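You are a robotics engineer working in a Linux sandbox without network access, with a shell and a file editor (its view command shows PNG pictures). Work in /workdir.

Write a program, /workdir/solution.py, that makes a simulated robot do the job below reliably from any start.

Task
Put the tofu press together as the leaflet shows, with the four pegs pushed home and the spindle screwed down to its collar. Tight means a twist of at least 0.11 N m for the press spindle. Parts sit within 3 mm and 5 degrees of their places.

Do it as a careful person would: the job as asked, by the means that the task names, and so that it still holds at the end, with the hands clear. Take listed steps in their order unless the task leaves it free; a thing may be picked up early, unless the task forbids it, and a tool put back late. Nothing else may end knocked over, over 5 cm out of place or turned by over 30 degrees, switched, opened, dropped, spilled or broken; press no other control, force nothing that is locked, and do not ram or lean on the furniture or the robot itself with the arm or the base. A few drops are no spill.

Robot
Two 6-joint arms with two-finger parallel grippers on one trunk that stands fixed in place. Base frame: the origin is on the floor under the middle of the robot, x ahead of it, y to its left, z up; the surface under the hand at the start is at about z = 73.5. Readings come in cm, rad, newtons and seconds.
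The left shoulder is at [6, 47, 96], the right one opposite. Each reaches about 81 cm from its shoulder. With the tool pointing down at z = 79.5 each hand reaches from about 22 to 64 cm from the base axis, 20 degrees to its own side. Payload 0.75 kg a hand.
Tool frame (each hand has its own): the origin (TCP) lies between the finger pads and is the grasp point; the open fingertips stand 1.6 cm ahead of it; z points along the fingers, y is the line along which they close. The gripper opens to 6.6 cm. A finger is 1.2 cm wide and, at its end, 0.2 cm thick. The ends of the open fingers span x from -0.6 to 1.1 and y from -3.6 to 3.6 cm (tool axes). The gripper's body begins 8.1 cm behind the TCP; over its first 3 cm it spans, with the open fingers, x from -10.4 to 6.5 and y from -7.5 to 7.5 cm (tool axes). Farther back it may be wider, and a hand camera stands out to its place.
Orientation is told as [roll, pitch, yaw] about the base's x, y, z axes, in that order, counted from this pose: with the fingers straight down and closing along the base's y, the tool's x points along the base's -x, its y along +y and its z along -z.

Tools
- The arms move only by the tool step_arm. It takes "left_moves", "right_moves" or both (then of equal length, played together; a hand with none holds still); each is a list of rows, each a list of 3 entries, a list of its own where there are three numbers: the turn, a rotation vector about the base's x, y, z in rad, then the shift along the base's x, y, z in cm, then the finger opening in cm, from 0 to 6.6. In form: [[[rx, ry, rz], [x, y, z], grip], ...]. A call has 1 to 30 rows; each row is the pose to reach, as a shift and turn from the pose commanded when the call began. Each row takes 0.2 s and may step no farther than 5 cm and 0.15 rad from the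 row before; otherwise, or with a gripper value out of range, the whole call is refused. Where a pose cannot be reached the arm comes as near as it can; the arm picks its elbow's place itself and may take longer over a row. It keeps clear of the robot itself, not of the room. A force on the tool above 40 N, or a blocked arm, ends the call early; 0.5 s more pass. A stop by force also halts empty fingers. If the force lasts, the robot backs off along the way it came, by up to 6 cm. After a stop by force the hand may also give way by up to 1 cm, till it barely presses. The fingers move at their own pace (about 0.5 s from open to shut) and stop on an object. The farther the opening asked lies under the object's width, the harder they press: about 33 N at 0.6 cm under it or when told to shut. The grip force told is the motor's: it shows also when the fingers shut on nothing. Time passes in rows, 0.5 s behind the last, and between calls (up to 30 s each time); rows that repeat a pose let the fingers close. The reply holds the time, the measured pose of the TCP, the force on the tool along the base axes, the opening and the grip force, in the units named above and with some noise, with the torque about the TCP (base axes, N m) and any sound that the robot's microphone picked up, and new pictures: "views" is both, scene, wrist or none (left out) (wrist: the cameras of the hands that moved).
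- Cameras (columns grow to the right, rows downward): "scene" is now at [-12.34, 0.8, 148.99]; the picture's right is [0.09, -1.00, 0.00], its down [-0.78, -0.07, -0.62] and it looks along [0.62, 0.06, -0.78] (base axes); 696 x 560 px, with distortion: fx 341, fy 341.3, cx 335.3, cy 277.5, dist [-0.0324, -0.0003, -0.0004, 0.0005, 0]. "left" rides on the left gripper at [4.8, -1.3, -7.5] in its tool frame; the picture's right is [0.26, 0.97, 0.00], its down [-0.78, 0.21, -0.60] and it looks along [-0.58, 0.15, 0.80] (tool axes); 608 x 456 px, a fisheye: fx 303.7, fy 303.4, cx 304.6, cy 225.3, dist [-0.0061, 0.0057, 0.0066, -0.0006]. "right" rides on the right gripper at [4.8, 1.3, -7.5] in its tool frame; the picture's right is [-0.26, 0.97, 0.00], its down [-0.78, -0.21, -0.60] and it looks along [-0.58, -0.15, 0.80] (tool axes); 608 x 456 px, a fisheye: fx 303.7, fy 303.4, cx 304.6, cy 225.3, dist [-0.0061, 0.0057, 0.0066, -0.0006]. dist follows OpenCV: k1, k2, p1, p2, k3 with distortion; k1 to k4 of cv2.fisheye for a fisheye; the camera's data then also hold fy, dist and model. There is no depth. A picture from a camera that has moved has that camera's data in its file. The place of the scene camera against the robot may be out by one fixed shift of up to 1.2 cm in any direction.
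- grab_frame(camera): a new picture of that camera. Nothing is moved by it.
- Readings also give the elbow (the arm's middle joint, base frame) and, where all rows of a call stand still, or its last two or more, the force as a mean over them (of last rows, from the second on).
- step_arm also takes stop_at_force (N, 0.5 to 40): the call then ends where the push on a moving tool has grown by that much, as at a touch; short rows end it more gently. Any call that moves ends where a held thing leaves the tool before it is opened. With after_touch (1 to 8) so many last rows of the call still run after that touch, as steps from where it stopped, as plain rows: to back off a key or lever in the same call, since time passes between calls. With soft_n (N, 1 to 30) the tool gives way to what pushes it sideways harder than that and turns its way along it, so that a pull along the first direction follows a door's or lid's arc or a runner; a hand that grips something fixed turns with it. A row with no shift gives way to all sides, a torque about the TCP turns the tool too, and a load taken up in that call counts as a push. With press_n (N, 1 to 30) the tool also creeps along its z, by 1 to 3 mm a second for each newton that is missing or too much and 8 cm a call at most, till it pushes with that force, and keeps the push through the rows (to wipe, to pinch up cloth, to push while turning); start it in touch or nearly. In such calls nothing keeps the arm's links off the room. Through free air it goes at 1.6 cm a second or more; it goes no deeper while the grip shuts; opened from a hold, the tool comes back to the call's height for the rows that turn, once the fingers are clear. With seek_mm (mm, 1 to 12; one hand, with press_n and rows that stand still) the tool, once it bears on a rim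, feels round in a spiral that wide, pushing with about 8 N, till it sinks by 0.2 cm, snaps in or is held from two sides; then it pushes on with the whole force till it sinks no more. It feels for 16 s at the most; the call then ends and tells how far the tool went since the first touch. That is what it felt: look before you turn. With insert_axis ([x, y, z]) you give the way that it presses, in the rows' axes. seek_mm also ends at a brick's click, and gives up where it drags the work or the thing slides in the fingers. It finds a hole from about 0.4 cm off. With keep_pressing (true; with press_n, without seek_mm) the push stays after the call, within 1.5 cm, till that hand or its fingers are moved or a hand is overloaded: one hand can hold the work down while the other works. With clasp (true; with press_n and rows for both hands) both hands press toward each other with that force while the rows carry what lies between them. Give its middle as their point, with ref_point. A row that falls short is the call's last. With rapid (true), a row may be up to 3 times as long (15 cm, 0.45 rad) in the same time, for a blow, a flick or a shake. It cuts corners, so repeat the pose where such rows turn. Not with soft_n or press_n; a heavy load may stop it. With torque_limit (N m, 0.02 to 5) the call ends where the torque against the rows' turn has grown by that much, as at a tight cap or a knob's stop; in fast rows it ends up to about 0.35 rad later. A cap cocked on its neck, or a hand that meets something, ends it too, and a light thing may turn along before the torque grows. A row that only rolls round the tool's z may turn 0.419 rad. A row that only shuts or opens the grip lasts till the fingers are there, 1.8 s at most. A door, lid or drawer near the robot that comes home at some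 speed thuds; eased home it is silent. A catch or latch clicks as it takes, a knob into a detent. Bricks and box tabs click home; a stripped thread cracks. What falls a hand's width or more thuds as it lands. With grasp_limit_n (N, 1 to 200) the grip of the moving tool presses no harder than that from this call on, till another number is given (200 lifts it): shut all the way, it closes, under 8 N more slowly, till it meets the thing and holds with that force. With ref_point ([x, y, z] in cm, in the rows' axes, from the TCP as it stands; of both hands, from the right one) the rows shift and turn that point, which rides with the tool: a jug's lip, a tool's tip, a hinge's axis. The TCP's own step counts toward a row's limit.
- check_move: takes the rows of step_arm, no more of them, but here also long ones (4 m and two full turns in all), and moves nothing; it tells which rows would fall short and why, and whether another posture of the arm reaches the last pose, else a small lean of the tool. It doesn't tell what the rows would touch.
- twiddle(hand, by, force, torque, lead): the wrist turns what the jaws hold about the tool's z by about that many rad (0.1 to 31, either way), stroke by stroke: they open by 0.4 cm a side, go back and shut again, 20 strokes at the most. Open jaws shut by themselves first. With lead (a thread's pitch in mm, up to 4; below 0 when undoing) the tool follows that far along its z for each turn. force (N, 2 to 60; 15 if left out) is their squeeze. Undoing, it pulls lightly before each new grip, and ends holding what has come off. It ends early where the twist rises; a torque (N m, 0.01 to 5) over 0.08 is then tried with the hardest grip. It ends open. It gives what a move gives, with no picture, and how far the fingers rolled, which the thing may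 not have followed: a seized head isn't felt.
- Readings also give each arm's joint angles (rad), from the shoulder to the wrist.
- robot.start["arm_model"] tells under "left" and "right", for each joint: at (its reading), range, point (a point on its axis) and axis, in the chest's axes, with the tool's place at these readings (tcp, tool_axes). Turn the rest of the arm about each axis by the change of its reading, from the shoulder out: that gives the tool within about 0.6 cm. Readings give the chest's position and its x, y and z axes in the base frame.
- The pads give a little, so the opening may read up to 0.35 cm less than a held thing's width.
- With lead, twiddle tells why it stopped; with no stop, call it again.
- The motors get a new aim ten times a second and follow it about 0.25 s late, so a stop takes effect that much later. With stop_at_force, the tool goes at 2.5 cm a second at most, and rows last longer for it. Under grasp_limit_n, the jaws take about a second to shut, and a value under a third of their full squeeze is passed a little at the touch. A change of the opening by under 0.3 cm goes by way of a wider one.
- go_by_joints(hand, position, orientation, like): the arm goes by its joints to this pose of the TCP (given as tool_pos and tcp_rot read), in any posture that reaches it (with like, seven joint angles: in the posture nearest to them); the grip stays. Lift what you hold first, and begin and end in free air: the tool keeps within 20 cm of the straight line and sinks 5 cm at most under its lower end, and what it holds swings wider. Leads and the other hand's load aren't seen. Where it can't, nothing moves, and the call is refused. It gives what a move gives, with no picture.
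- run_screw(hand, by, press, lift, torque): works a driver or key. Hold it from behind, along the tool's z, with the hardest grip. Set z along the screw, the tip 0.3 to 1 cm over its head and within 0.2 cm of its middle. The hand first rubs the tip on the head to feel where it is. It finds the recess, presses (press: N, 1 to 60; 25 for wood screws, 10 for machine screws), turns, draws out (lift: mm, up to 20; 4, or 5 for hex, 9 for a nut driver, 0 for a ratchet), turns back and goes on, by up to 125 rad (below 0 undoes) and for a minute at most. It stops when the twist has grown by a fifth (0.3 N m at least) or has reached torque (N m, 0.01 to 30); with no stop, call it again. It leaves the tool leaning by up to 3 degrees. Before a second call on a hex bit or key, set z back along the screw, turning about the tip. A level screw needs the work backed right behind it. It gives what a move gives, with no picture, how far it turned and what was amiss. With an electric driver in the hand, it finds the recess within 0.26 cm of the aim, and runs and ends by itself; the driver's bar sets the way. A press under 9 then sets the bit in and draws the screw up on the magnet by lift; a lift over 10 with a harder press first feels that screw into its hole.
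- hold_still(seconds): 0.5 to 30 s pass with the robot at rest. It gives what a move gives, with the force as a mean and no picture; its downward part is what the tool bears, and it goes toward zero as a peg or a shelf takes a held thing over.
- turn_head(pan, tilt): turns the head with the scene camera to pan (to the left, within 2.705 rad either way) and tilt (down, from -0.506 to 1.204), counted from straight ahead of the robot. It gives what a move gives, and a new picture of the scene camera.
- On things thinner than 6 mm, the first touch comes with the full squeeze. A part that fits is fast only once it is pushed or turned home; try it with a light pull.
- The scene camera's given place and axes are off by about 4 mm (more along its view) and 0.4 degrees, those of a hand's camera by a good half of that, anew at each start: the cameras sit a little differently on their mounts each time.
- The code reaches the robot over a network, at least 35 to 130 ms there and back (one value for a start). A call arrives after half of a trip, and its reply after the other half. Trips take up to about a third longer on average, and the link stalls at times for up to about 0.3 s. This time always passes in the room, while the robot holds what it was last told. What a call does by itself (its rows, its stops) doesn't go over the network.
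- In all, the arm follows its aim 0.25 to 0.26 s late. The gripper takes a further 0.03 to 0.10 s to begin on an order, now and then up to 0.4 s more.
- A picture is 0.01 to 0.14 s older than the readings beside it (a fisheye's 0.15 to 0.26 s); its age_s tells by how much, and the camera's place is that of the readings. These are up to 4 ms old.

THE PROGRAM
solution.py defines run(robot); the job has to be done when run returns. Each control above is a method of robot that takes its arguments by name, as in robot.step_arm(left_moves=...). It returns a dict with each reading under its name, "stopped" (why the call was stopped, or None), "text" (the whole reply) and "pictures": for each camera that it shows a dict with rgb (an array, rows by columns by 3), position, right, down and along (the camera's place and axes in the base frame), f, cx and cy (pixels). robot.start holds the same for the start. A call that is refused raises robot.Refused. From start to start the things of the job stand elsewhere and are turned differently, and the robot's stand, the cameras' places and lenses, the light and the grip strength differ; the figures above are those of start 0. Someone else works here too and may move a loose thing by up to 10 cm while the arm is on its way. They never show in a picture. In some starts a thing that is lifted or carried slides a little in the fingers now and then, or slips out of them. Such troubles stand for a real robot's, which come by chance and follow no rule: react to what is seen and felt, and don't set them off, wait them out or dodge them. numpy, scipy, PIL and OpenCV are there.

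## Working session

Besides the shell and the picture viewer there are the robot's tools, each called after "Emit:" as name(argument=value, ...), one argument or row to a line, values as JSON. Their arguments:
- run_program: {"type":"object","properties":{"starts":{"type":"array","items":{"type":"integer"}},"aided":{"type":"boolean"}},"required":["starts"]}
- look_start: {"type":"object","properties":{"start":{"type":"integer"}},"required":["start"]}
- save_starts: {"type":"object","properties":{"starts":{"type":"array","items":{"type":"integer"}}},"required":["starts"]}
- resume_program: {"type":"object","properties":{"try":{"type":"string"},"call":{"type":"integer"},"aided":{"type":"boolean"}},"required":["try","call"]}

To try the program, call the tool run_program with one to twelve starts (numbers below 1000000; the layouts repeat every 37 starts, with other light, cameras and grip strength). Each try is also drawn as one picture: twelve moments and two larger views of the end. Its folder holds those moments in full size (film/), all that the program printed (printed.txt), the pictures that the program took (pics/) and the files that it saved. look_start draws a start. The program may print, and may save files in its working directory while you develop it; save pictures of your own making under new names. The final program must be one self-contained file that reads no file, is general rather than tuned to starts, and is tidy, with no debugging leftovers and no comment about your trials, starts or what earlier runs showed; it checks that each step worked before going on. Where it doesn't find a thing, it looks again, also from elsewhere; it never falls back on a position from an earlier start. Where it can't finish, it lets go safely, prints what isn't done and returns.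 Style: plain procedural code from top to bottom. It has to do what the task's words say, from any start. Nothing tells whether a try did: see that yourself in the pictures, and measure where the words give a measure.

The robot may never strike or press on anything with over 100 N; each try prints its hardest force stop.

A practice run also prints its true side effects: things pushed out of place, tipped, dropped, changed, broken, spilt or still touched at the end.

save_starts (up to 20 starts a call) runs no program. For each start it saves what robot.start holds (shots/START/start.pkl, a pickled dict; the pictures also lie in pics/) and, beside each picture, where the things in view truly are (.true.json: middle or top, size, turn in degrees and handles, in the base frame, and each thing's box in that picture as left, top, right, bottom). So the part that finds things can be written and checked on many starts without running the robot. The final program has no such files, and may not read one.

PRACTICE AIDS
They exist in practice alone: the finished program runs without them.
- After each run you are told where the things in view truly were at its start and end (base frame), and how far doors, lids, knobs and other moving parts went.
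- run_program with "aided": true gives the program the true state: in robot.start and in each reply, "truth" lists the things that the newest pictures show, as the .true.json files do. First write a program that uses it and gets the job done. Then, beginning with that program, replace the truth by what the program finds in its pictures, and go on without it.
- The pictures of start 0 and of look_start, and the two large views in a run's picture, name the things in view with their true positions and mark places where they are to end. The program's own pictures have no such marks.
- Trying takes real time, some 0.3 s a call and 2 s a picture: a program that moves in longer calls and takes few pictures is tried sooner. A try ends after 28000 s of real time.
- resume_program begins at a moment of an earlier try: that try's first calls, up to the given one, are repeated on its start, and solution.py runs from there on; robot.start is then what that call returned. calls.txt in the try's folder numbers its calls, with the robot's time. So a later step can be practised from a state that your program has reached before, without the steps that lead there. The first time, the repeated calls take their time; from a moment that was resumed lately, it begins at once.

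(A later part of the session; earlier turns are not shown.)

```bash
cd /workdir; ls; ls dev | head -100; wc -l src/*.py; cat build.py; cat dev/cap.py; ls runs | tail -30
```

```text
build.py
dev
old
pics
runs
shots
solution.py
src
start0
a.png
an1.py
b.png
ba.pkl
ba.py
ba2.pkl
ba2.py
bg
c1.py
cam.py
cap.py
d2.py
d3.py
d4.py
de.py
de2.py
dims.py
dr.py
dr2.py
drop.py
drops.pkl
dv.py
e1.py
e40.py
e41.py
e42.py
e_tmp.py
ed.py
err.pkl
err.py
err2.py
exp1.py
exp2.py
fallen.pkl
fing.py
fr.py
furn.py
g1.py
geo0.py
grip.py
idx.py
index.pkl
j1.py
j10.pkl
j10.py
j11.py
j12.py
j13.py
j14.py
j2.py
j3.py
j4.py
j5.py
j6.py
j7.py
j8.py
j9.py
jd.py
k1.py
k2.py
k3.py
k4.py
k5.py
l1.py
l2.py
lay.py
lg
lib0.py
lib1.py
o1.txt
o2.txt
q1.py
q10.py
q11.py
q12.py
q13.py
q14.py
q15.py
q16.py
q2.py
q3.py
q4.py
q5.py
q6.py
q7.py
q8.py
q9.py
s1.txt
s2.txt
sm.py
sol.py
sol_011.py
sp_a.pkl
sp_b.pkl
spindles.pkl
st2.py
st3.py
stop1.py
stub.py
sub1.py
   169 src/10_math.py
   163 src/20_models.py
   152 src/30_state.py
   215 src/40_vision.py
   251 src/45_search.py
   460 src/50_plan.py
   186 src/60_motion.py
   125 src/65_look.py
   715 src/70_task.py
  2436 total
import glob,sys
src=''.join(open(f).read() for f in sorted(glob.glob('/workdir/src/*.py'))).rstrip()+'\n'
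open('/workdir/dev/sol.py','w').write(src)
if len(sys.argv)>1:
    open('/workdir/solution.py','w').write(src+''.join('\n\n'+open(f'/workdir/dev/{t}.py').read() for t in sys.argv[1:] if t!='final'))
print(src.count('\n'),'lines')
_send = send
def send(robot, *a, **k):
    if DEV['t'] > 2400 or time.process_time() > 600: raise SystemError('time')
    return _send(robot, *a, **k)
016_start74
016_start79
016_start92
016_start93
016_start95
016_start96
017_start100
017_start223
017_start225
017_start226
017_start228
017_start232
017_start233
017_start234
017_start235
017_start236
017_start238
017_start245
018_start226
018_start231
018_start237
018_start239
018_start251
018_start252
018_start253
018_start254
018_start255
018_start256
018_start257
018_start263
```

```bash
cd /workdir; cat src/70_task.py
```

```text
# ---------------------------------------------------------------- the leaflet

def job(label, kind, seat, depth, tips, guides=(), floor=0.0):
    """One part to fit.

    It goes in along its own -z toward its seat in the bed's axes, from the height at which its
    tips meet their holes (depth) to the one at which pushing ends (floor). Guides are the
    earlier jobs whose parts it goes into or onto, one for each tip. Tries counts how often it
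    has had to be pushed again.
    """
    return dict(label=label, kind=kind, seat=seat, depth=depth, hover=depth + 2.6, floor=floor,
                tips=np.array(tips, float), guides=guides, tries=0)


def leaflet():
    ends, origin, level = (("left", -1), ("right", 1)), [(0, 0, 0)], turn(X, PI / 2)
    jobs = [job(f"{end} upright", "upright", shift((a * SOCKET_X, 0, PLATE)), 3.6, [(-1.5, 0, 0), (1.5, 0, 0)])
            for end, a in ends]
    jobs += [job(f"lower {end} peg", "peg", shift((a * SOCKET_X, PEG_SHANK - 1.84, PLATE + LOWER_HOLE)) @ level,
                 PEG_SHANK, origin) for end, a in ends]
    jobs += [job(f"{end} slat", "slat", shift((a * SLAT_X, 0, PLATE)), 1.05, [(0, -2.2, 0), (0, 2.2, 0)])
             for end, a in ends]
    jobs += [job(f"{end} long side", "long side", shift((0, b * LONG_Y, PLATE)), 0.7, [(-4.5, 0, 0), (4.5, 0, 0)])
             for end, b in (("far", 1), ("near", -1))]
    jobs += [job(f"{end} short side", "short side", shift((a * SHORT_X, 0, PLATE)) @ turn(Z, PI / 2), 6.0,
                 [(-LONG_Y, 0, 1.5), (LONG_Y, 0, 1.5)], ("near long side", "far long side")) for end, a in ends]
    jobs += [job("lid", "lid", shift((0, 0, PLATE + 1.6)), 4.4, [(-5.8, 0, 0), (5.8, 0, 0)],
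                 ("left short side", "right short side")),
             job("block", "block", shift((0, 0, PLATE + 5.8)), 1.0, origin, ("lid",)),
             job("beam", "beam", shift((0, 0, PLATE + SHOULDER_Z)), 4.6, [(-SOCKET_X, 0, 0), (SOCKET_X, 0, 0)],
                 ("left upright", "right upright"))]
    jobs += [job(f"upper {end} peg", "peg", shift((a * SOCKET_X, PEG_SHANK - 1.8, PLATE + UPPER_HOLE)) @ level,
                 PEG_SHANK - 0.8, origin, (f"{end} upright",)) for end, a in ends]
    return jobs + [job("spindle", "spindle", shift((0, 0, PLATE + SHOULDER_Z + BEAM_TOP - COLLAR_Z)), COLLAR_Z,
                       origin, ("beam",), COLLAR_Z - THREAD_Z)]


JOBS = {entry["label"]: entry for entry in leaflet()}
# Once a part of the second kind is in, those of the first kind can no longer leave their places.
HELD_DOWN_BY = {"upright": "slat", "slat": "lid", "long side": "short side", "short side": "lid", "lid": "block",
                "block": "spindle", "beam": "spindle"}


def job_for(name):
    """The next job that takes a part of this kind."""
    return min((entry for entry in JOBS.values() if entry["kind"] == PARTS[name]), key=lambda entry: entry["label"] in FITTED)


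def nearest_twin(name, pose):
    """Of the poses in which a part looks the same, the one nearest to how it is turned now."""
    twins = pose @ symmetries(name)
    return twins[np.argmax((twins[:, :3, :3] * pose_of(name)[:3, :3]).sum((1, 2)))]


def seat_of(job):
    return bed_frame() @ job["seat"]


def goal_of(job):
    """A job's seat, shifted and turned by as much as its guides stand off theirs."""
    seat, tips, moved = seat_of(job), job["tips"], []
    if not job["guides"] or any(FITTED.get(label) not in PARENT for label in job["guides"]):
        return seat
    for tip, label in zip(tips, job["guides"]):
        name = FITTED[label]
        moved.append(at(inv(seat) @ pose_of(name) @ inv(nearest_twin(name, seat_of(JOBS[label]))) @ seat, tip[None])[0])
    span = moved[-1] - moved[0]
    return seat @ shift(np.mean(moved - tips, 0) * [1, 1, len(moved) == 1]) @ turn(Z, np.arctan2(span[Y], span[X]))


def tip_errors(name, job):
    """Where a part's tips are, counted from where they are to end, in the axes of its goal."""
    return at(inv(nearest_twin(name, goal_of(job))) @ pose_of(name), job["tips"]) - job["tips"]


def misfit(name, job):
    """How high a part stands over its goal, how far its tips are off sideways, and how far it leans."""
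    off = tip_errors(name, job)
    return off[:, Z].mean(), norm(off[:, :2]).max(), np.arccos(np.clip(goal_of(job)[:3, Z] @ pose_of(name)[:3, Z], -1, 1))


def is_started(name, job):
    height, aside, lean = misfit(name, job)
    return -1.5 < height < job["depth"] - 0.3 and aside < 0.6 and lean < 0.25


def is_home(name, job, slack=0.0):
    """Whether a part is down in its place; the spindle only has to be down on its thread."""
    height, _, lean = misfit(name, job)
    allowed = {"spindle": 0.3, "peg": 0.13}.get(job["kind"], 0.18) + slack
    return is_started(name, job) and height < job["floor"] + allowed and (lean < 0.065 + slack / 4 or job["kind"] == "peg")


# ---------------------------------------------------------------- handling parts

def grip(robot, hand, name, grasp, width):
    """Shut the fingers on a part and check that they have it."""
    set_grip(robot, hand, 0)
    loosen(name, [0.08, 0.3, 0.08, 0.1, 0.02, 0.1], pose_of(hand) @ shift(PAD))
    gap = ARMS[hand]["width"]
    if not width - 0.6 < gap < width + 0.3:
        set_grip(robot, hand, jaw_opening(hand, name, pose_of(hand), max(width, gap)))
        if gap < 0.2 and PARENT[name] == "bed" and name not in SEATS:
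            lose(name)
        raise RuntimeError(f"the {hand} hand missed the {PARTS[name]}")
    ARMS[hand]["holding"] = width
    attach(name, hand)
    slid = to_step(LOCAL[name] @ grasp) * [1, 0, 1, 0, 1, 0]
    constrain(hand, name, grasp @ inv(from_step(slid)), [9, 0.04, 9, 0.015, 9, 0.015])


def reach_for(robot, hand, name, grasp, width):
    """Bring the open fingers round a part, making sure on the way that it is still there."""
    planned = pose_of(name) @ grasp
    cameras = HANDS if PARENT[name] in HANDS else [hand]

    def check():
        moved = to_step(inv(planned) @ pose_of(name) @ grasp)
        if norm(moved[:3]) > 1.5 or norm(moved[3:]) > 0.25:
            raise RuntimeError(f"the {PARTS[name]} has moved")

    travel(robot, hand, joints_for(hand, planned @ shift((0, 0, -STANDOFF))), jaw_opening(hand, name, planned, width))
    if not is_seen(look(robot, cameras, held_by(OTHER[hand]))[1], name) and PARENT[name] == "mat" and name != "bed":
        lose(name)
        raise RuntimeError(f"the {PARTS[name]} is no longer where it was")
    check()
    settle(robot, hand, pose_of(name) @ grasp @ shift((0, 0, -3.3)), planned[:3, Z], 0.2)
    glide(robot, hand, pose_of(name) @ grasp @ shift((0, 0, -1.1)))
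    look(robot, cameras)
    check()
    glide(robot, hand, pose_of(name) @ grasp, 0.6, 0.4)
    if norm((pose_of(hand) - pose_of(name) @ grasp)[:3, 3]) > 0.18:
        glide(robot, hand, pose_of(name) @ grasp, learning=0)


def take(robot, hand, name, grasp, width):
    reach_for(robot, hand, name, grasp, width)
    grip(robot, hand, name, grasp, width)


def back_off(robot, hand, name):
    """Open the fingers round a part and draw the hand away."""
    back = -pose_of(hand)[:3, Z]
    set_grip(robot, hand, jaw_opening(hand, name, pose_of(hand), ARMS[hand]["holding"]))
    get_clear(robot, hand, [back, unit(back + UP), UP])


def let_go(robot, name, support):
    """Leave a part to a support, and look at how it stands."""
    hand = PARENT[name]
    attach(name, support)
    back_off(robot, hand, name)
    loosen(name, 1.5 * JOLT)
    shaken(hand)
    look(robot, doubted=name)


def shaken(hand):
    """Allow for what a hand's push may have done to its load, to the bed, and to the parts within their play."""
    may_slip(hand, 1)
    loosen("bed", JOLT * FLAT)
    for name in bodies():
        if PARENT[name] == "bed":
            loosen(name, JOLT * [1, 1, 0.3, 0.5, 0.5, 0.5] * (1 if LOCAL[name][Z, 3] > 3 else 0.3))
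            if name in SEATS:
                free = 9 * (PARTS[name] in ("peg", "spindle"))
                constrain(name, "bed", SEATS[name], [0.3, 0.3, 0.2 + free, 0.08, 0.08, 0.08 + free])


def put_down(robot, name):
    """Set a held part down on a free spot of the mat."""
    hand = PARENT[name]
    draw_out(robot, hand)
    get_clear(robot, hand, [UP])
    pose = plan_rest(job_for(name), hand, name, inv(LOCAL[name]), ARMS[hand]["holding"])[1]
    if pose is None:
        raise RuntimeError(f"there is no room to set the {PARTS[name]} down")
    travel(robot, hand, joints_for(hand, shift(4 * UP) @ pose @ inv(LOCAL[name])))
    look(robot, [hand], name)
    settle(robot, hand, shift(UP) @ pose @ inv(LOCAL[name]), -UP, 0.25)
    glide(robot, hand, shift(-0.3 * UP) @ pose @ inv(LOCAL[name]), 0.4, 0)
    let_go(robot, name, "mat")


def hand_over(robot, name, job, variety):
    """Pass a part to the other hand, in a grasp that suits the job or one from which it can be passed back.

    Failing both, it is passed in any grasp or set down, by turns.
    """
    giver, (tools, widths, penalties) = PARENT[name], GRASPS[PARTS[name]]

    def plan(costs):
        return best_handover(name, giver, inv(LOCAL[name])[None], [ARMS[giver]["holding"]], np.zeros(1), costs)[2:]

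    taken, pose = plan(final_costs(OTHER[giver], name, job))
    if pose is None:
        taken, pose = plan(relay_costs(OTHER[giver], name, job))
    suits = pose is not None
    if not suits and variety % 2:
        taken, pose = plan(penalties)
    if pose is None:
        put_down(robot, name)
    else:
        travel(robot, giver, joints_for(giver, pose @ inv(LOCAL[name])))
        take(robot, OTHER[giver], name, tools[taken], widths[taken[1]])
        back_off(robot, giver, name)
    if not suits:
        raise RuntimeError("the grasp does not suit yet")


def slide(robot, name, hand, grasp, width, steps):
    """Slide a part over the mat: gripped or, with no width, under the fingertips."""
    reach_for(robot, hand, name, grasp, width)
    if width:
        set_grip(robot, hand, 0)
    poses = pose_of(name) @ steps[[0, 0, *range(len(steps))]]
    follow(robot, hand, joints_for(hand, shift(-1.15 * UP * (width == 0)) @ poses @ grasp), 0)
    put(name, "mat", poses[-1], RESTING)
    ARMS[hand]["holding"] = width
    back_off(robot, hand, name)
    survey(robot)


def make_way(robot, names, suits, variety):
    """Set aside the neighbour that keeps a test from holding for one of some parts, or slide that part to where it holds.

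    If neither helps, the neighbours go one by one, as a rule the nearest first.
    """
    nearer = np.vstack([at(pose_of(name), model(name)["points"]) for name in names]) - (1, 0, 0)
    gaps = {other: body_distance(other, at(inv(pose_of(other)), nearer)).min() for other in lying_besides(["bed", *names])}
    near = [other for other in sorted(gaps, key=gaps.get) if gaps[other] < 12 + variety and PARTS[other] not in RACK_SLOTS]
    if any(set_aside(robot, other, variety) for other in near if without(other, lambda: any(map(suits, names)))):
        return
    for name in names:
        plan = plan_slide(name, lambda: suits(name)) if name == "bed" or is_flat(name) else None
        if plan:
            return slide(robot, name, *plan)
    for other in near[::-1] if variety % 3 == 2 else near:
        if set_aside(robot, other, variety):
            break
    raise RuntimeError(f"the {PARTS[names[0]]} is out of reach")


def set_aside(robot, name, variety):
    """Move a part to a free spot within reach; False if that cannot be done.

    Jaws that come askew either turn the part square as they shut or hold it by its corners.
    """
    picks = {hand: easiest_pick(name, hand, variety) for hand in HANDS}
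    costs = {hand: plan_rest(job_for(name), hand, name, *pick[:2])[0] for hand, pick in picks.items() if pick}
    if min(costs.values(), default=np.inf) == np.inf:
        return False
    hand = min(costs, key=costs.get)
    grasp, width, skewed = picks[hand]
    reach_for(robot, hand, name, skewed, width + min(1.2, 4 * norm(to_step(inv(grasp) @ skewed)[3:])))
    set_grip(robot, hand, 0)
    if ARMS[hand]["width"] < width + 0.15:
        LOCAL[name] = LOCAL[name] @ skewed @ inv(grasp)
    else:
        grasp, width = skewed, min(ARMS[hand]["width"], width + 1.5)
    grip(robot, hand, name, grasp, width)
    put_down(robot, name)
    return True


def is_flat(name):
    return len(symmetries(name)) == 2 and np.ptp(at(pose_of(name), model(name)["points"])[:, Z]) < 3.2


def draw_bed_near(robot, job, variety):
    """Take a step toward having the bed within reach of both arms; True once it is."""
    if bed_excess() < (5 if "far long side" in FITTED else 1 if FITTED else 0):
        return True
    plan = plan_slide("bed", lambda: bed_excess() < -1 and pose_of("bed")[X, 3] < WORK_SPOT[X, 3] + 2)
    if plan:
        slide(robot, "bed", *plan)
    else:
        make_way(robot, ["bed"], lambda name: bed_excess() < -0.5, variety)
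    return False


def gap_to_bed(name):
    """How far a part's middle is from being over the bed."""
    middle = at(inv(pose_of("bed")) @ pose_of(name), model(name)["cloud"]).mean(0, keepdims=True)
    return body_distance("bed", middle * [1, 1, 0] + UP)[0]


def is_shut_off(name):
    """Whether the press, as it stands when a part's turn comes, keeps both hands from that part."""
    state, spare = remember(), [other for other in PARTS if other != name]
    for earlier in JOBS.values():
        other = next((other for other in spare if PARTS[other] == earlier["kind"]), None)
        if other is None:
            break
        spare.remove(other)
        put(other, "bed", seat_of(earlier), JOLT)
    grippable = is_grippable(name)
    restore(state)
    return not grippable and gap_to_bed(name) < 17


def fetch_early(robot, job, variety):
    """Take a step toward having a part where it can be picked up when its turn comes; True once it is."""
    name = job["label"]
    job["tries"] += 1
    if name not in PARENT or job["tries"] > 6 or not is_shut_off(name):
        return True
    if not set_aside(robot, name, variety):
        make_way(robot, [name], is_grippable, variety)
    return False


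# ---------------------------------------------------------------- fitting parts

def tool_at(name, job, height, aside=(0, 0)):
    """The tool's pose that holds a part at a height over its goal."""
    return nearest_twin(name, goal_of(job)) @ shift((*aside, height)) @ inv(LOCAL[name])


def watch(robot, name, job, anew):
    """Bring the free hand's camera to where it sees a part meet its place; anew, from another side."""
    hand = PARENT[name]
    tips, mouth = at(pose_of(name), job["tips"]), at(goal_of(job), job["tips"] + (0, 0, job["depth"]))
    own = at(pose_of(name), model(name)["points"])
    press = np.vstack([at(pose_of(other), model(other)["points"]) for other in ["bed", *FITTED.values()]])
    groups = [points[np.argsort(norm(points - spot))[:count]] for points, spots, count in
              ((own, tips, 50), (press, mouth, 80)) for spot in spots]
    seated = tool_at(name, job, 0)
    sweep = joints_for(hand, np.array([pose_of(hand), seated, seated @ shift((0, 0, -STANDOFF))]))
< truncated lines 330-377 >
... * error[:2] + RANDOM.normal(0, 0.04, 2), -0.2, 0.2)
        far, near, there, beyond = approach(name, job, aside)
        follow(robot, hand, [there, near, far, far, near, *np.linspace(there, beyond, 4)], 0)
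    look_after_push(robot, name)
    if not is_started(name, job):
        rub(robot, name, job)
        look_after_push(robot, name)


def push_home(robot, name, job):
    """Push a started part on in steps, rubbing it free where it sticks; True if it can then be let go.

    That is so when it is home, when the hand itself has met something, or when it sticks deep in.
    """
    hand, level, stalls, aside = PARENT[name], job["kind"] == "peg", 0, np.zeros(2)
    while stalls < 4 and is_started(name, job):
        before = misfit(name, job)[0]
        step = 1.0 if level or before > job["depth"] - 1.1 else 1.6
        aim = max(job["floor"] - (0.2 if level else 0.4), before - step) - (0.05 if level else 0.1) * stalls
        glide(robot, hand, tool_at(name, job, aim, aside), 0.6, 0)
        look_after_push(robot, name)
        if aim < job["floor"] - 0.15 and is_home(name, job, 0.3 if level else 0.1 + 0.06 * stalls):
            return True
        error = tip_errors(name, job).mean(0)
        if not level:
            aside = np.clip(aside - 0.7 * (error - error.clip(-0.08, 0.08))[:2], -0.4, 0.4)
        if before - error[Z] < 0.35:
            if clearance(hand, posture(hand), ARMS[hand]["width"], name) < -0.05:
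                return is_started(name, job)
            stalls += 1
            rub(robot, name, job, aside)
            look_after_push(robot, name)
    return is_started(name, job) and misfit(name, job)[0] < 0.4 * job["depth"]


def draw_out(robot, hand):
    """Draw a hand's load straight back if it is in or at the mouth of its place; a fitted part is let go."""
    name = held_by(hand)
    if name in SEATS:
        let_go(robot, name, "bed")
    elif name:
        job = job_for(name)
        height, aside, _ = misfit(name, job)
        if -2 < height < job["depth"] + 0.6 and aside < 2.5:
            glide(robot, hand, shift((job["depth"] + 1.2 - height) * pose_of(name)[:3, Z]) @ pose_of(hand), learning=0)
            look_after_push(robot, name)


def look_closely(robot, name):
    """Look at a part on the bed from nearby and square to the way it goes in."""
    hand = "left" if pose_of(name)[Y, 3] > pose_of("bed")[Y, 3] - 3 else "right"
    points = at(pose_of(name), model(name)["points"])
    look_at(robot, hand, points, 9 + np.ptp(points, axis=0).max(), [pose_of(name)[:3, Z]] * 3)
    loosen(name, JOLT)
    look(robot, [hand], name)


def poke(robot, name, job):
    """Push a started peg home with the fingertips, which leave it again without dragging it."""
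    hand, tool = plan_poke(name, job)

    def tool_before(height):
        return goal_of(job) @ shift((0, 0, height)) @ tool

    travel(robot, hand, joints_for(hand, tool_before(misfit(name, job)[0] + POKE_RUN)), POKE_OPENING)
    look(robot, [hand])
    for gap in (1.9, 0.9):
        glide(robot, hand, tool_before(misfit(name, job)[0] + gap), 0.6)
    look(robot, [hand])
    for _ in range(3):
        short = (inv(goal_of(job)) @ pose_of(hand) @ inv(tool))[Z, 3]
        if short > 0.03:
            glide(robot, hand, tool_before(-0.25 - short * (short < 0.4)), 0.25, 0)
    LOCAL[name] = LOCAL[name] @ shift((0, 0, -misfit(name, job)[0]))
    glide(robot, hand, tool_before(0.6), 0.15, 0)
    glide(robot, hand, tool_before(POKE_RUN))
    shaken(hand)
    look_closely(robot, name)


def centre(robot, name, job):
    """Nudge the lid, by its handle or by the block on it, to the middle of its play in the mould."""
    hand, aim = PARENT[name], (inv(seat_of(job)) @ goal_of(job))[:3, 3] * [1, 1, 0]
    for _ in range(5):
        off = (inv(seat_of(job)) @ pose_of(name))[:3, 3] * [1, 1, 0]
        if norm(off) < 0.1:
            break
        aim = np.clip(aim - 0.7 * off, -0.4, 0.4)
        glide(robot, hand, nearest_twin(name, seat_of(job) @ shift(aim)) @ inv(LOCAL[name]), learning=0)
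        shaken(hand)
        look(robot)


def place(robot, name, job):
    """Push a part home from over its place, and let go."""
    for attempt in range(4):
        watch(robot, name, job, attempt > 0)
        look(robot, doubted=name)
        if not is_started(name, job):
            if hover_pose(name, job) is None:
                raise RuntimeError("it has slid too far in the fingers")
            start_in(robot, name, job)
        if push_home(robot, name, job):
            if job["kind"] in ("lid", "block"):
                centre(robot, name, job)
            return let_go(robot, name, "bed")
        draw_out(robot, PARENT[name])
    raise RuntimeError("it does not go in")


def fit_part(robot, job, variety):
    """Take a job's next step from how things stand; True once its part is seen to be home."""
    spare = [name for name in PARTS if PARTS[name] == job["kind"] and name not in SEATS]
    known = [name for name in spare if name in PARENT]
    held = [name for name in known if PARENT[name] in HANDS]
    started = [name for name in known if is_started(name, job)]
    on_bed = started or [name for name in known if gap_to_bed(name) < 0]
    if held and held == started:
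        place(robot, held[0], job)
    elif held:
        name, hand = held[0], PARENT[held[0]]
        get_clear(robot, hand, [UP])
        hover = hover_pose(name, job)
        if hover is None:
            hand_over(robot, name, job, variety)
        else:
            travel(robot, hand, joints_for(hand, hover))
            place(robot, name, job)
    elif started and is_home(started[0], job, min(0.1, 0.03 * (variety + job["tries"]))):
        FITTED[job["label"]], SEATS[started[0]] = started[0], inv(pose_of("bed")) @ nearest_twin(started[0], seat_of(job))
        attach(started[0], "bed")
        job["tries"] = 0
    elif started and job["kind"] == "peg" and variety % 3 < 2:
        job["tries"] += 1
        poke(robot, started[0], job)
    elif not known or known != spare and not started and variety < 5:
        survey(robot, variety)
        if any(name not in PARENT for name in spare):
            raise RuntimeError(f"the {job['kind']} is not to be seen")
    elif not on_bed and not is_placeable(known[0], job):
        make_way(robot, ["bed"], lambda name: is_placeable(known[0], job), variety)
    else:
        job["tries"] += bool(started)
        pick = plan_pick(job, on_bed or known, variety)
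        if pick:
            take(robot, *pick)
        elif not any(set_aside(robot, name, variety) for name in on_bed or known):
            make_way(robot, on_bed or known, is_grippable, variety)
    return job["label"] in FITTED


# ---------------------------------------------------------------- screwing the spindle down

SIXTH = PI / 3
PITCH = 0.5
TWIST = 0.2


def plan_stroke():
    """The hand that turns the spindle, its grasp on the knob, and how far it can turn in one stroke."""
    tools, widths, _ = GRASPS["spindle"]
    tools, options = tools[:, widths == KNOB_WIDTH].reshape(-1, 4, 4), []
    levels = pose_of("spindle") @ shift([(0, 0, 0), (0, 0, -misfit("spindle", JOBS["spindle"])[0])])
    for hand in HANDS:
        for sweep in (SIXTH, 2 * SIXTH):
            poses = [level @ turn(Z, -angle) for level in levels for angle in np.linspace(0, sweep, 4)]
            costs = holding_costs(hand, "spindle", poses, tools, WIDE - 0.6) + 3 / sweep
            options.append((costs.min(), hand, tools[costs.argmin()], sweep))
    cost, hand, grasp, sweep = min(options, key=lambda option: option[0])
    if cost == np.inf:
        raise RuntimeError("no hand can turn the spindle")
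    return hand, grasp, sweep


def turn_left(end):
    """How far the spindle has still to turn, clockwise, to stand as at the end of a stroke."""
    return to_step(inv(pose_of("bed") @ end) @ pose_of("spindle"))[5]


def on_thread():
    """The spindle's pose, set upright in the middle of its hole."""
    goal = goal_of(JOBS["spindle"])
    error = inv(goal) @ pose_of("spindle")
    return goal @ shift((0, 0, error[Z, 3])) @ turn(Z, np.arctan2(error[Y, X], error[X, X]))


def tighten(robot, job, variety):
    """Turn the spindle down by its knob, stroke by stroke, to the job's stop height or until it is tight on its collar."""
    hand, grasp, sweep = plan_stroke()
    travel(robot, OTHER[hand], parking(OTHER[hand]))
    reach_for(robot, hand, "spindle", grasp, KNOB_WIDTH)
    end, proof = inv(pose_of("bed")) @ on_thread() @ turn(Z, -sweep), 0
    for _ in range(40):
        height = misfit("spindle", job)[0]
        grip(robot, hand, "spindle", grasp, KNOB_WIDTH)
        pace = 0.12 if height > 0.15 + PITCH * sweep / (2 * PI) else 0.035
        angles = np.arange(pace, max(turn_left(end), 0.3) + pace / 2, pace)
        poses = on_thread() @ turn(Z, -angles) @ shift(np.outer(angles, (0, 0, -PITCH / (2 * PI))))
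        stopped = follow(robot, hand, joints_for(hand, poses @ inv(LOCAL["spindle"])), 0, torque_limit=TWIST)
        attach("spindle", "bed")
        LOCAL["spindle"] = inv(pose_of("bed")) @ on_thread()
        set_grip(robot, hand, WIDE)
        loosen("spindle", [0.05, 0.05, 0.15, 0.01, 0.01, 0.08])
        loosen("bed", 3 * JOLT * FLAT)
        look(robot, [hand])
        # Two stops on the twist, with the collar seen to be down, prove it tight.
        proof = proof + (1 if stopped else 0.3) if misfit("spindle", job)[0] < 0.2 else 0
        if proof >= 2 or misfit("spindle", job)[0] < job["stop_height"]:
            back_off(robot, hand, "spindle")
            return True
        back = SIXTH * int((sweep - turn_left(end)) / SIXTH + 0.3)
        LOCAL["spindle"] = LOCAL["spindle"] @ turn(Z, back)
        angles = np.linspace(back, 0, int(back / 0.13) + 2)
        follow(robot, hand, joints_for(hand, on_thread() @ turn(Z, -angles) @ grasp), 0.6)
        if norm((pose_of(hand) - on_thread() @ grasp)[:3, 3]) > 0.18:
            glide(robot, hand, on_thread() @ grasp, learning=0)
    raise RuntimeError("the spindle does not come down")


# ---------------------------------------------------------------- the whole job

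def carry_on(robot, step, job):
    """Repeat a step until it reports success; after a setback, draw both hands clear and look round."""
    setbacks, clear = 0, True
    for attempt in range(30):
        try:
            if not clear:
                clear = True
                for hand in HANDS:
                    draw_out(robot, hand)
                    get_clear(robot, hand, [UP] if held_by(hand) else [-pose_of(hand)[:3, Z], UP])
                if "bed" in PARENT:
                    loose = next((name for name in bodies() if PARENT[name] == "bed" and name not in SEATS), None)
                    lose_unmatched(look(robot, ["scene", *HANDS], loose)[1], ["bed"])
            if step(robot, job, setbacks + attempt // 8):
                return True
        except (RuntimeError, LookupError, ValueError, robot.Refused) as setback:
            print(f"{job['label']}: {setback}")
            setbacks, clear = setbacks + 1, False
            if setbacks > 7:
                break
    return False


def is_in_place(label):
    """Whether a job's part has been fitted and, as far as the estimate tells, still is."""
    held_down = any(PARTS[name] == HELD_DOWN_BY.get(JOBS[label]["kind"]) for name in SEATS)
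    return label in FITTED and (held_down or is_home(FITTED[label], JOBS[label], slack=0.14))


def inspect(robot, job, variety):
    """Look closely at a fitted part, and count it as loose again if it is not home."""
    name = FITTED[job["label"]]
    look_closely(robot, name)
    if not is_home(name, job, slack=0.04):
        del FITTED[job["label"]], SEATS[name]
    return True


def work_through(robot):
    """Fit, in the leaflet's order, whatever is not in place; True if every part then is."""
    for _ in range(3 * len(JOBS)):
        job = next((job for label, job in JOBS.items() if not is_in_place(label)), None)
        if job is None:
            break
        if job["label"] in FITTED:
            carry_on(robot, inspect, job)
        else:
            carry_on(robot, draw_bed_near, job)
            if not carry_on(robot, fit_part, job):
                break
    return len(FITTED) == len(JOBS)


def secure_pegs(robot, job, variety):
    """Go round the pegs, the upper ones first, pushing home any that has worked out, until all four are seen home."""
    sound = 0
    for peg in 3 * [entry for entry in JOBS.values() if entry["kind"] == "peg"][::-1]:
        name, sound = FITTED[peg["label"]], sound + 1
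        look_closely(robot, name)
        for slack in (0.025, 0.08):
            if is_started(name, peg) and not is_home(name, peg, slack + 0.02 * variety):
                poke(robot, name, peg)
                sound = 1
        if sound == 4:
            break
    return True


def withdraw(robot, job, variety):
    """Set down whatever is still held, in the end on what lies right below, and take both hands clear."""
    for hand in HANDS:
        if held_by(hand) and variety < 3:
            put_down(robot, held_by(hand))
        elif held_by(hand):
            tools = shift(np.outer(np.arange(0, 40, 0.3), -UP)) @ pose_of(hand)
            q = joints_for(hand, tools)
            glide(robot, hand, tools[np.argmax((room(hand, q, ARMS[hand]["width"]) < 0) | (leeway(q) < -0.05))], learning=0)
            let_go(robot, held_by(hand), "mat")
    for hand in HANDS:
        travel(robot, hand, parking(hand))
    return True


def find_all(robot, job, variety):
    """Find the parts; while one is missing, look twice more from elsewhere."""
    if not job["tries"]:
        get_bearings(robot)
    survey(robot, 2 * job["tries"])
    job["tries"] += 1
    return not unknown_parts() or job["tries"] > 2


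def assemble(robot):
    """Fit all parts and screw the spindle down; True if it is tight.

    Screwing rocks the pegs loose, so they are seen to before the last turn and after it.
    """
    carry_on(robot, draw_bed_near, dict(label="making room"))
    for name in PARTS:
        if name != "bed" and PARTS[name] not in RACK_SLOTS:
            carry_on(robot, fetch_early, dict(label=name, tries=0))
    tight = False
    if work_through(robot):
        for stop_height in (0.45, -np.inf):
            tight = carry_on(robot, tighten, dict(JOBS["spindle"], stop_height=stop_height))
            carry_on(robot, secure_pegs, dict(label="securing the pegs"))
    return tight


def run(robot):
    begin_estimate(robot.start)
    begin_arms()
    tight = carry_on(robot, find_all, dict(label="finding the parts", tries=0)) and assemble(robot)
    carry_on(robot, withdraw, dict(label="withdrawing"))
    left = [label for label in JOBS if not is_in_place(label)] + ([] if tight else ["screwing the spindle down"])
    print("Not done: " + ", ".join(left) if left else "The press is put together.")
```

```bash
cd /workdir; python build.py; cd dev; timeout 500 python stub.py 30 17 2>&1 | tail -30
```

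```text
2434 lines
30 cpu75 t804 p279 [slide slat 2 r [-0.  5.] -0.2]L39[down slat 2 [60. 33.]] upr:R69L49>50 upr:R29>29 peg:R0L61>30 peg:R0L50>42 sla:L29>30 sla:R30>29 lon:L29>29 lon:L9>10 sho:L40>40 sho:(!1.1 e2.24)L40>40 lid:L19>20 blo:R30>29 bea:L19>20 peg:R0L89>24 peg:R0L73>41 spi:R40>39 turn:l30/60 poke:l28r28l5r5
17 cpu67 t744 p268  upr:R79>79 upr:R40>40 peg:R0L67>29 peg:R0L52>42 sla:R40>39 sla:R29>29 lon:L29>29 lon:L9>9 sho:L40>40 sho:(!1.1 e2.24)L39>40 lid:L19>19 blo:R29>29 bea:L19>19 peg:R0L48>60 peg:R0L89>35 spi:R40>39 turn:l30/60 poke:l28r40l5r5
rss MB 179.1
```

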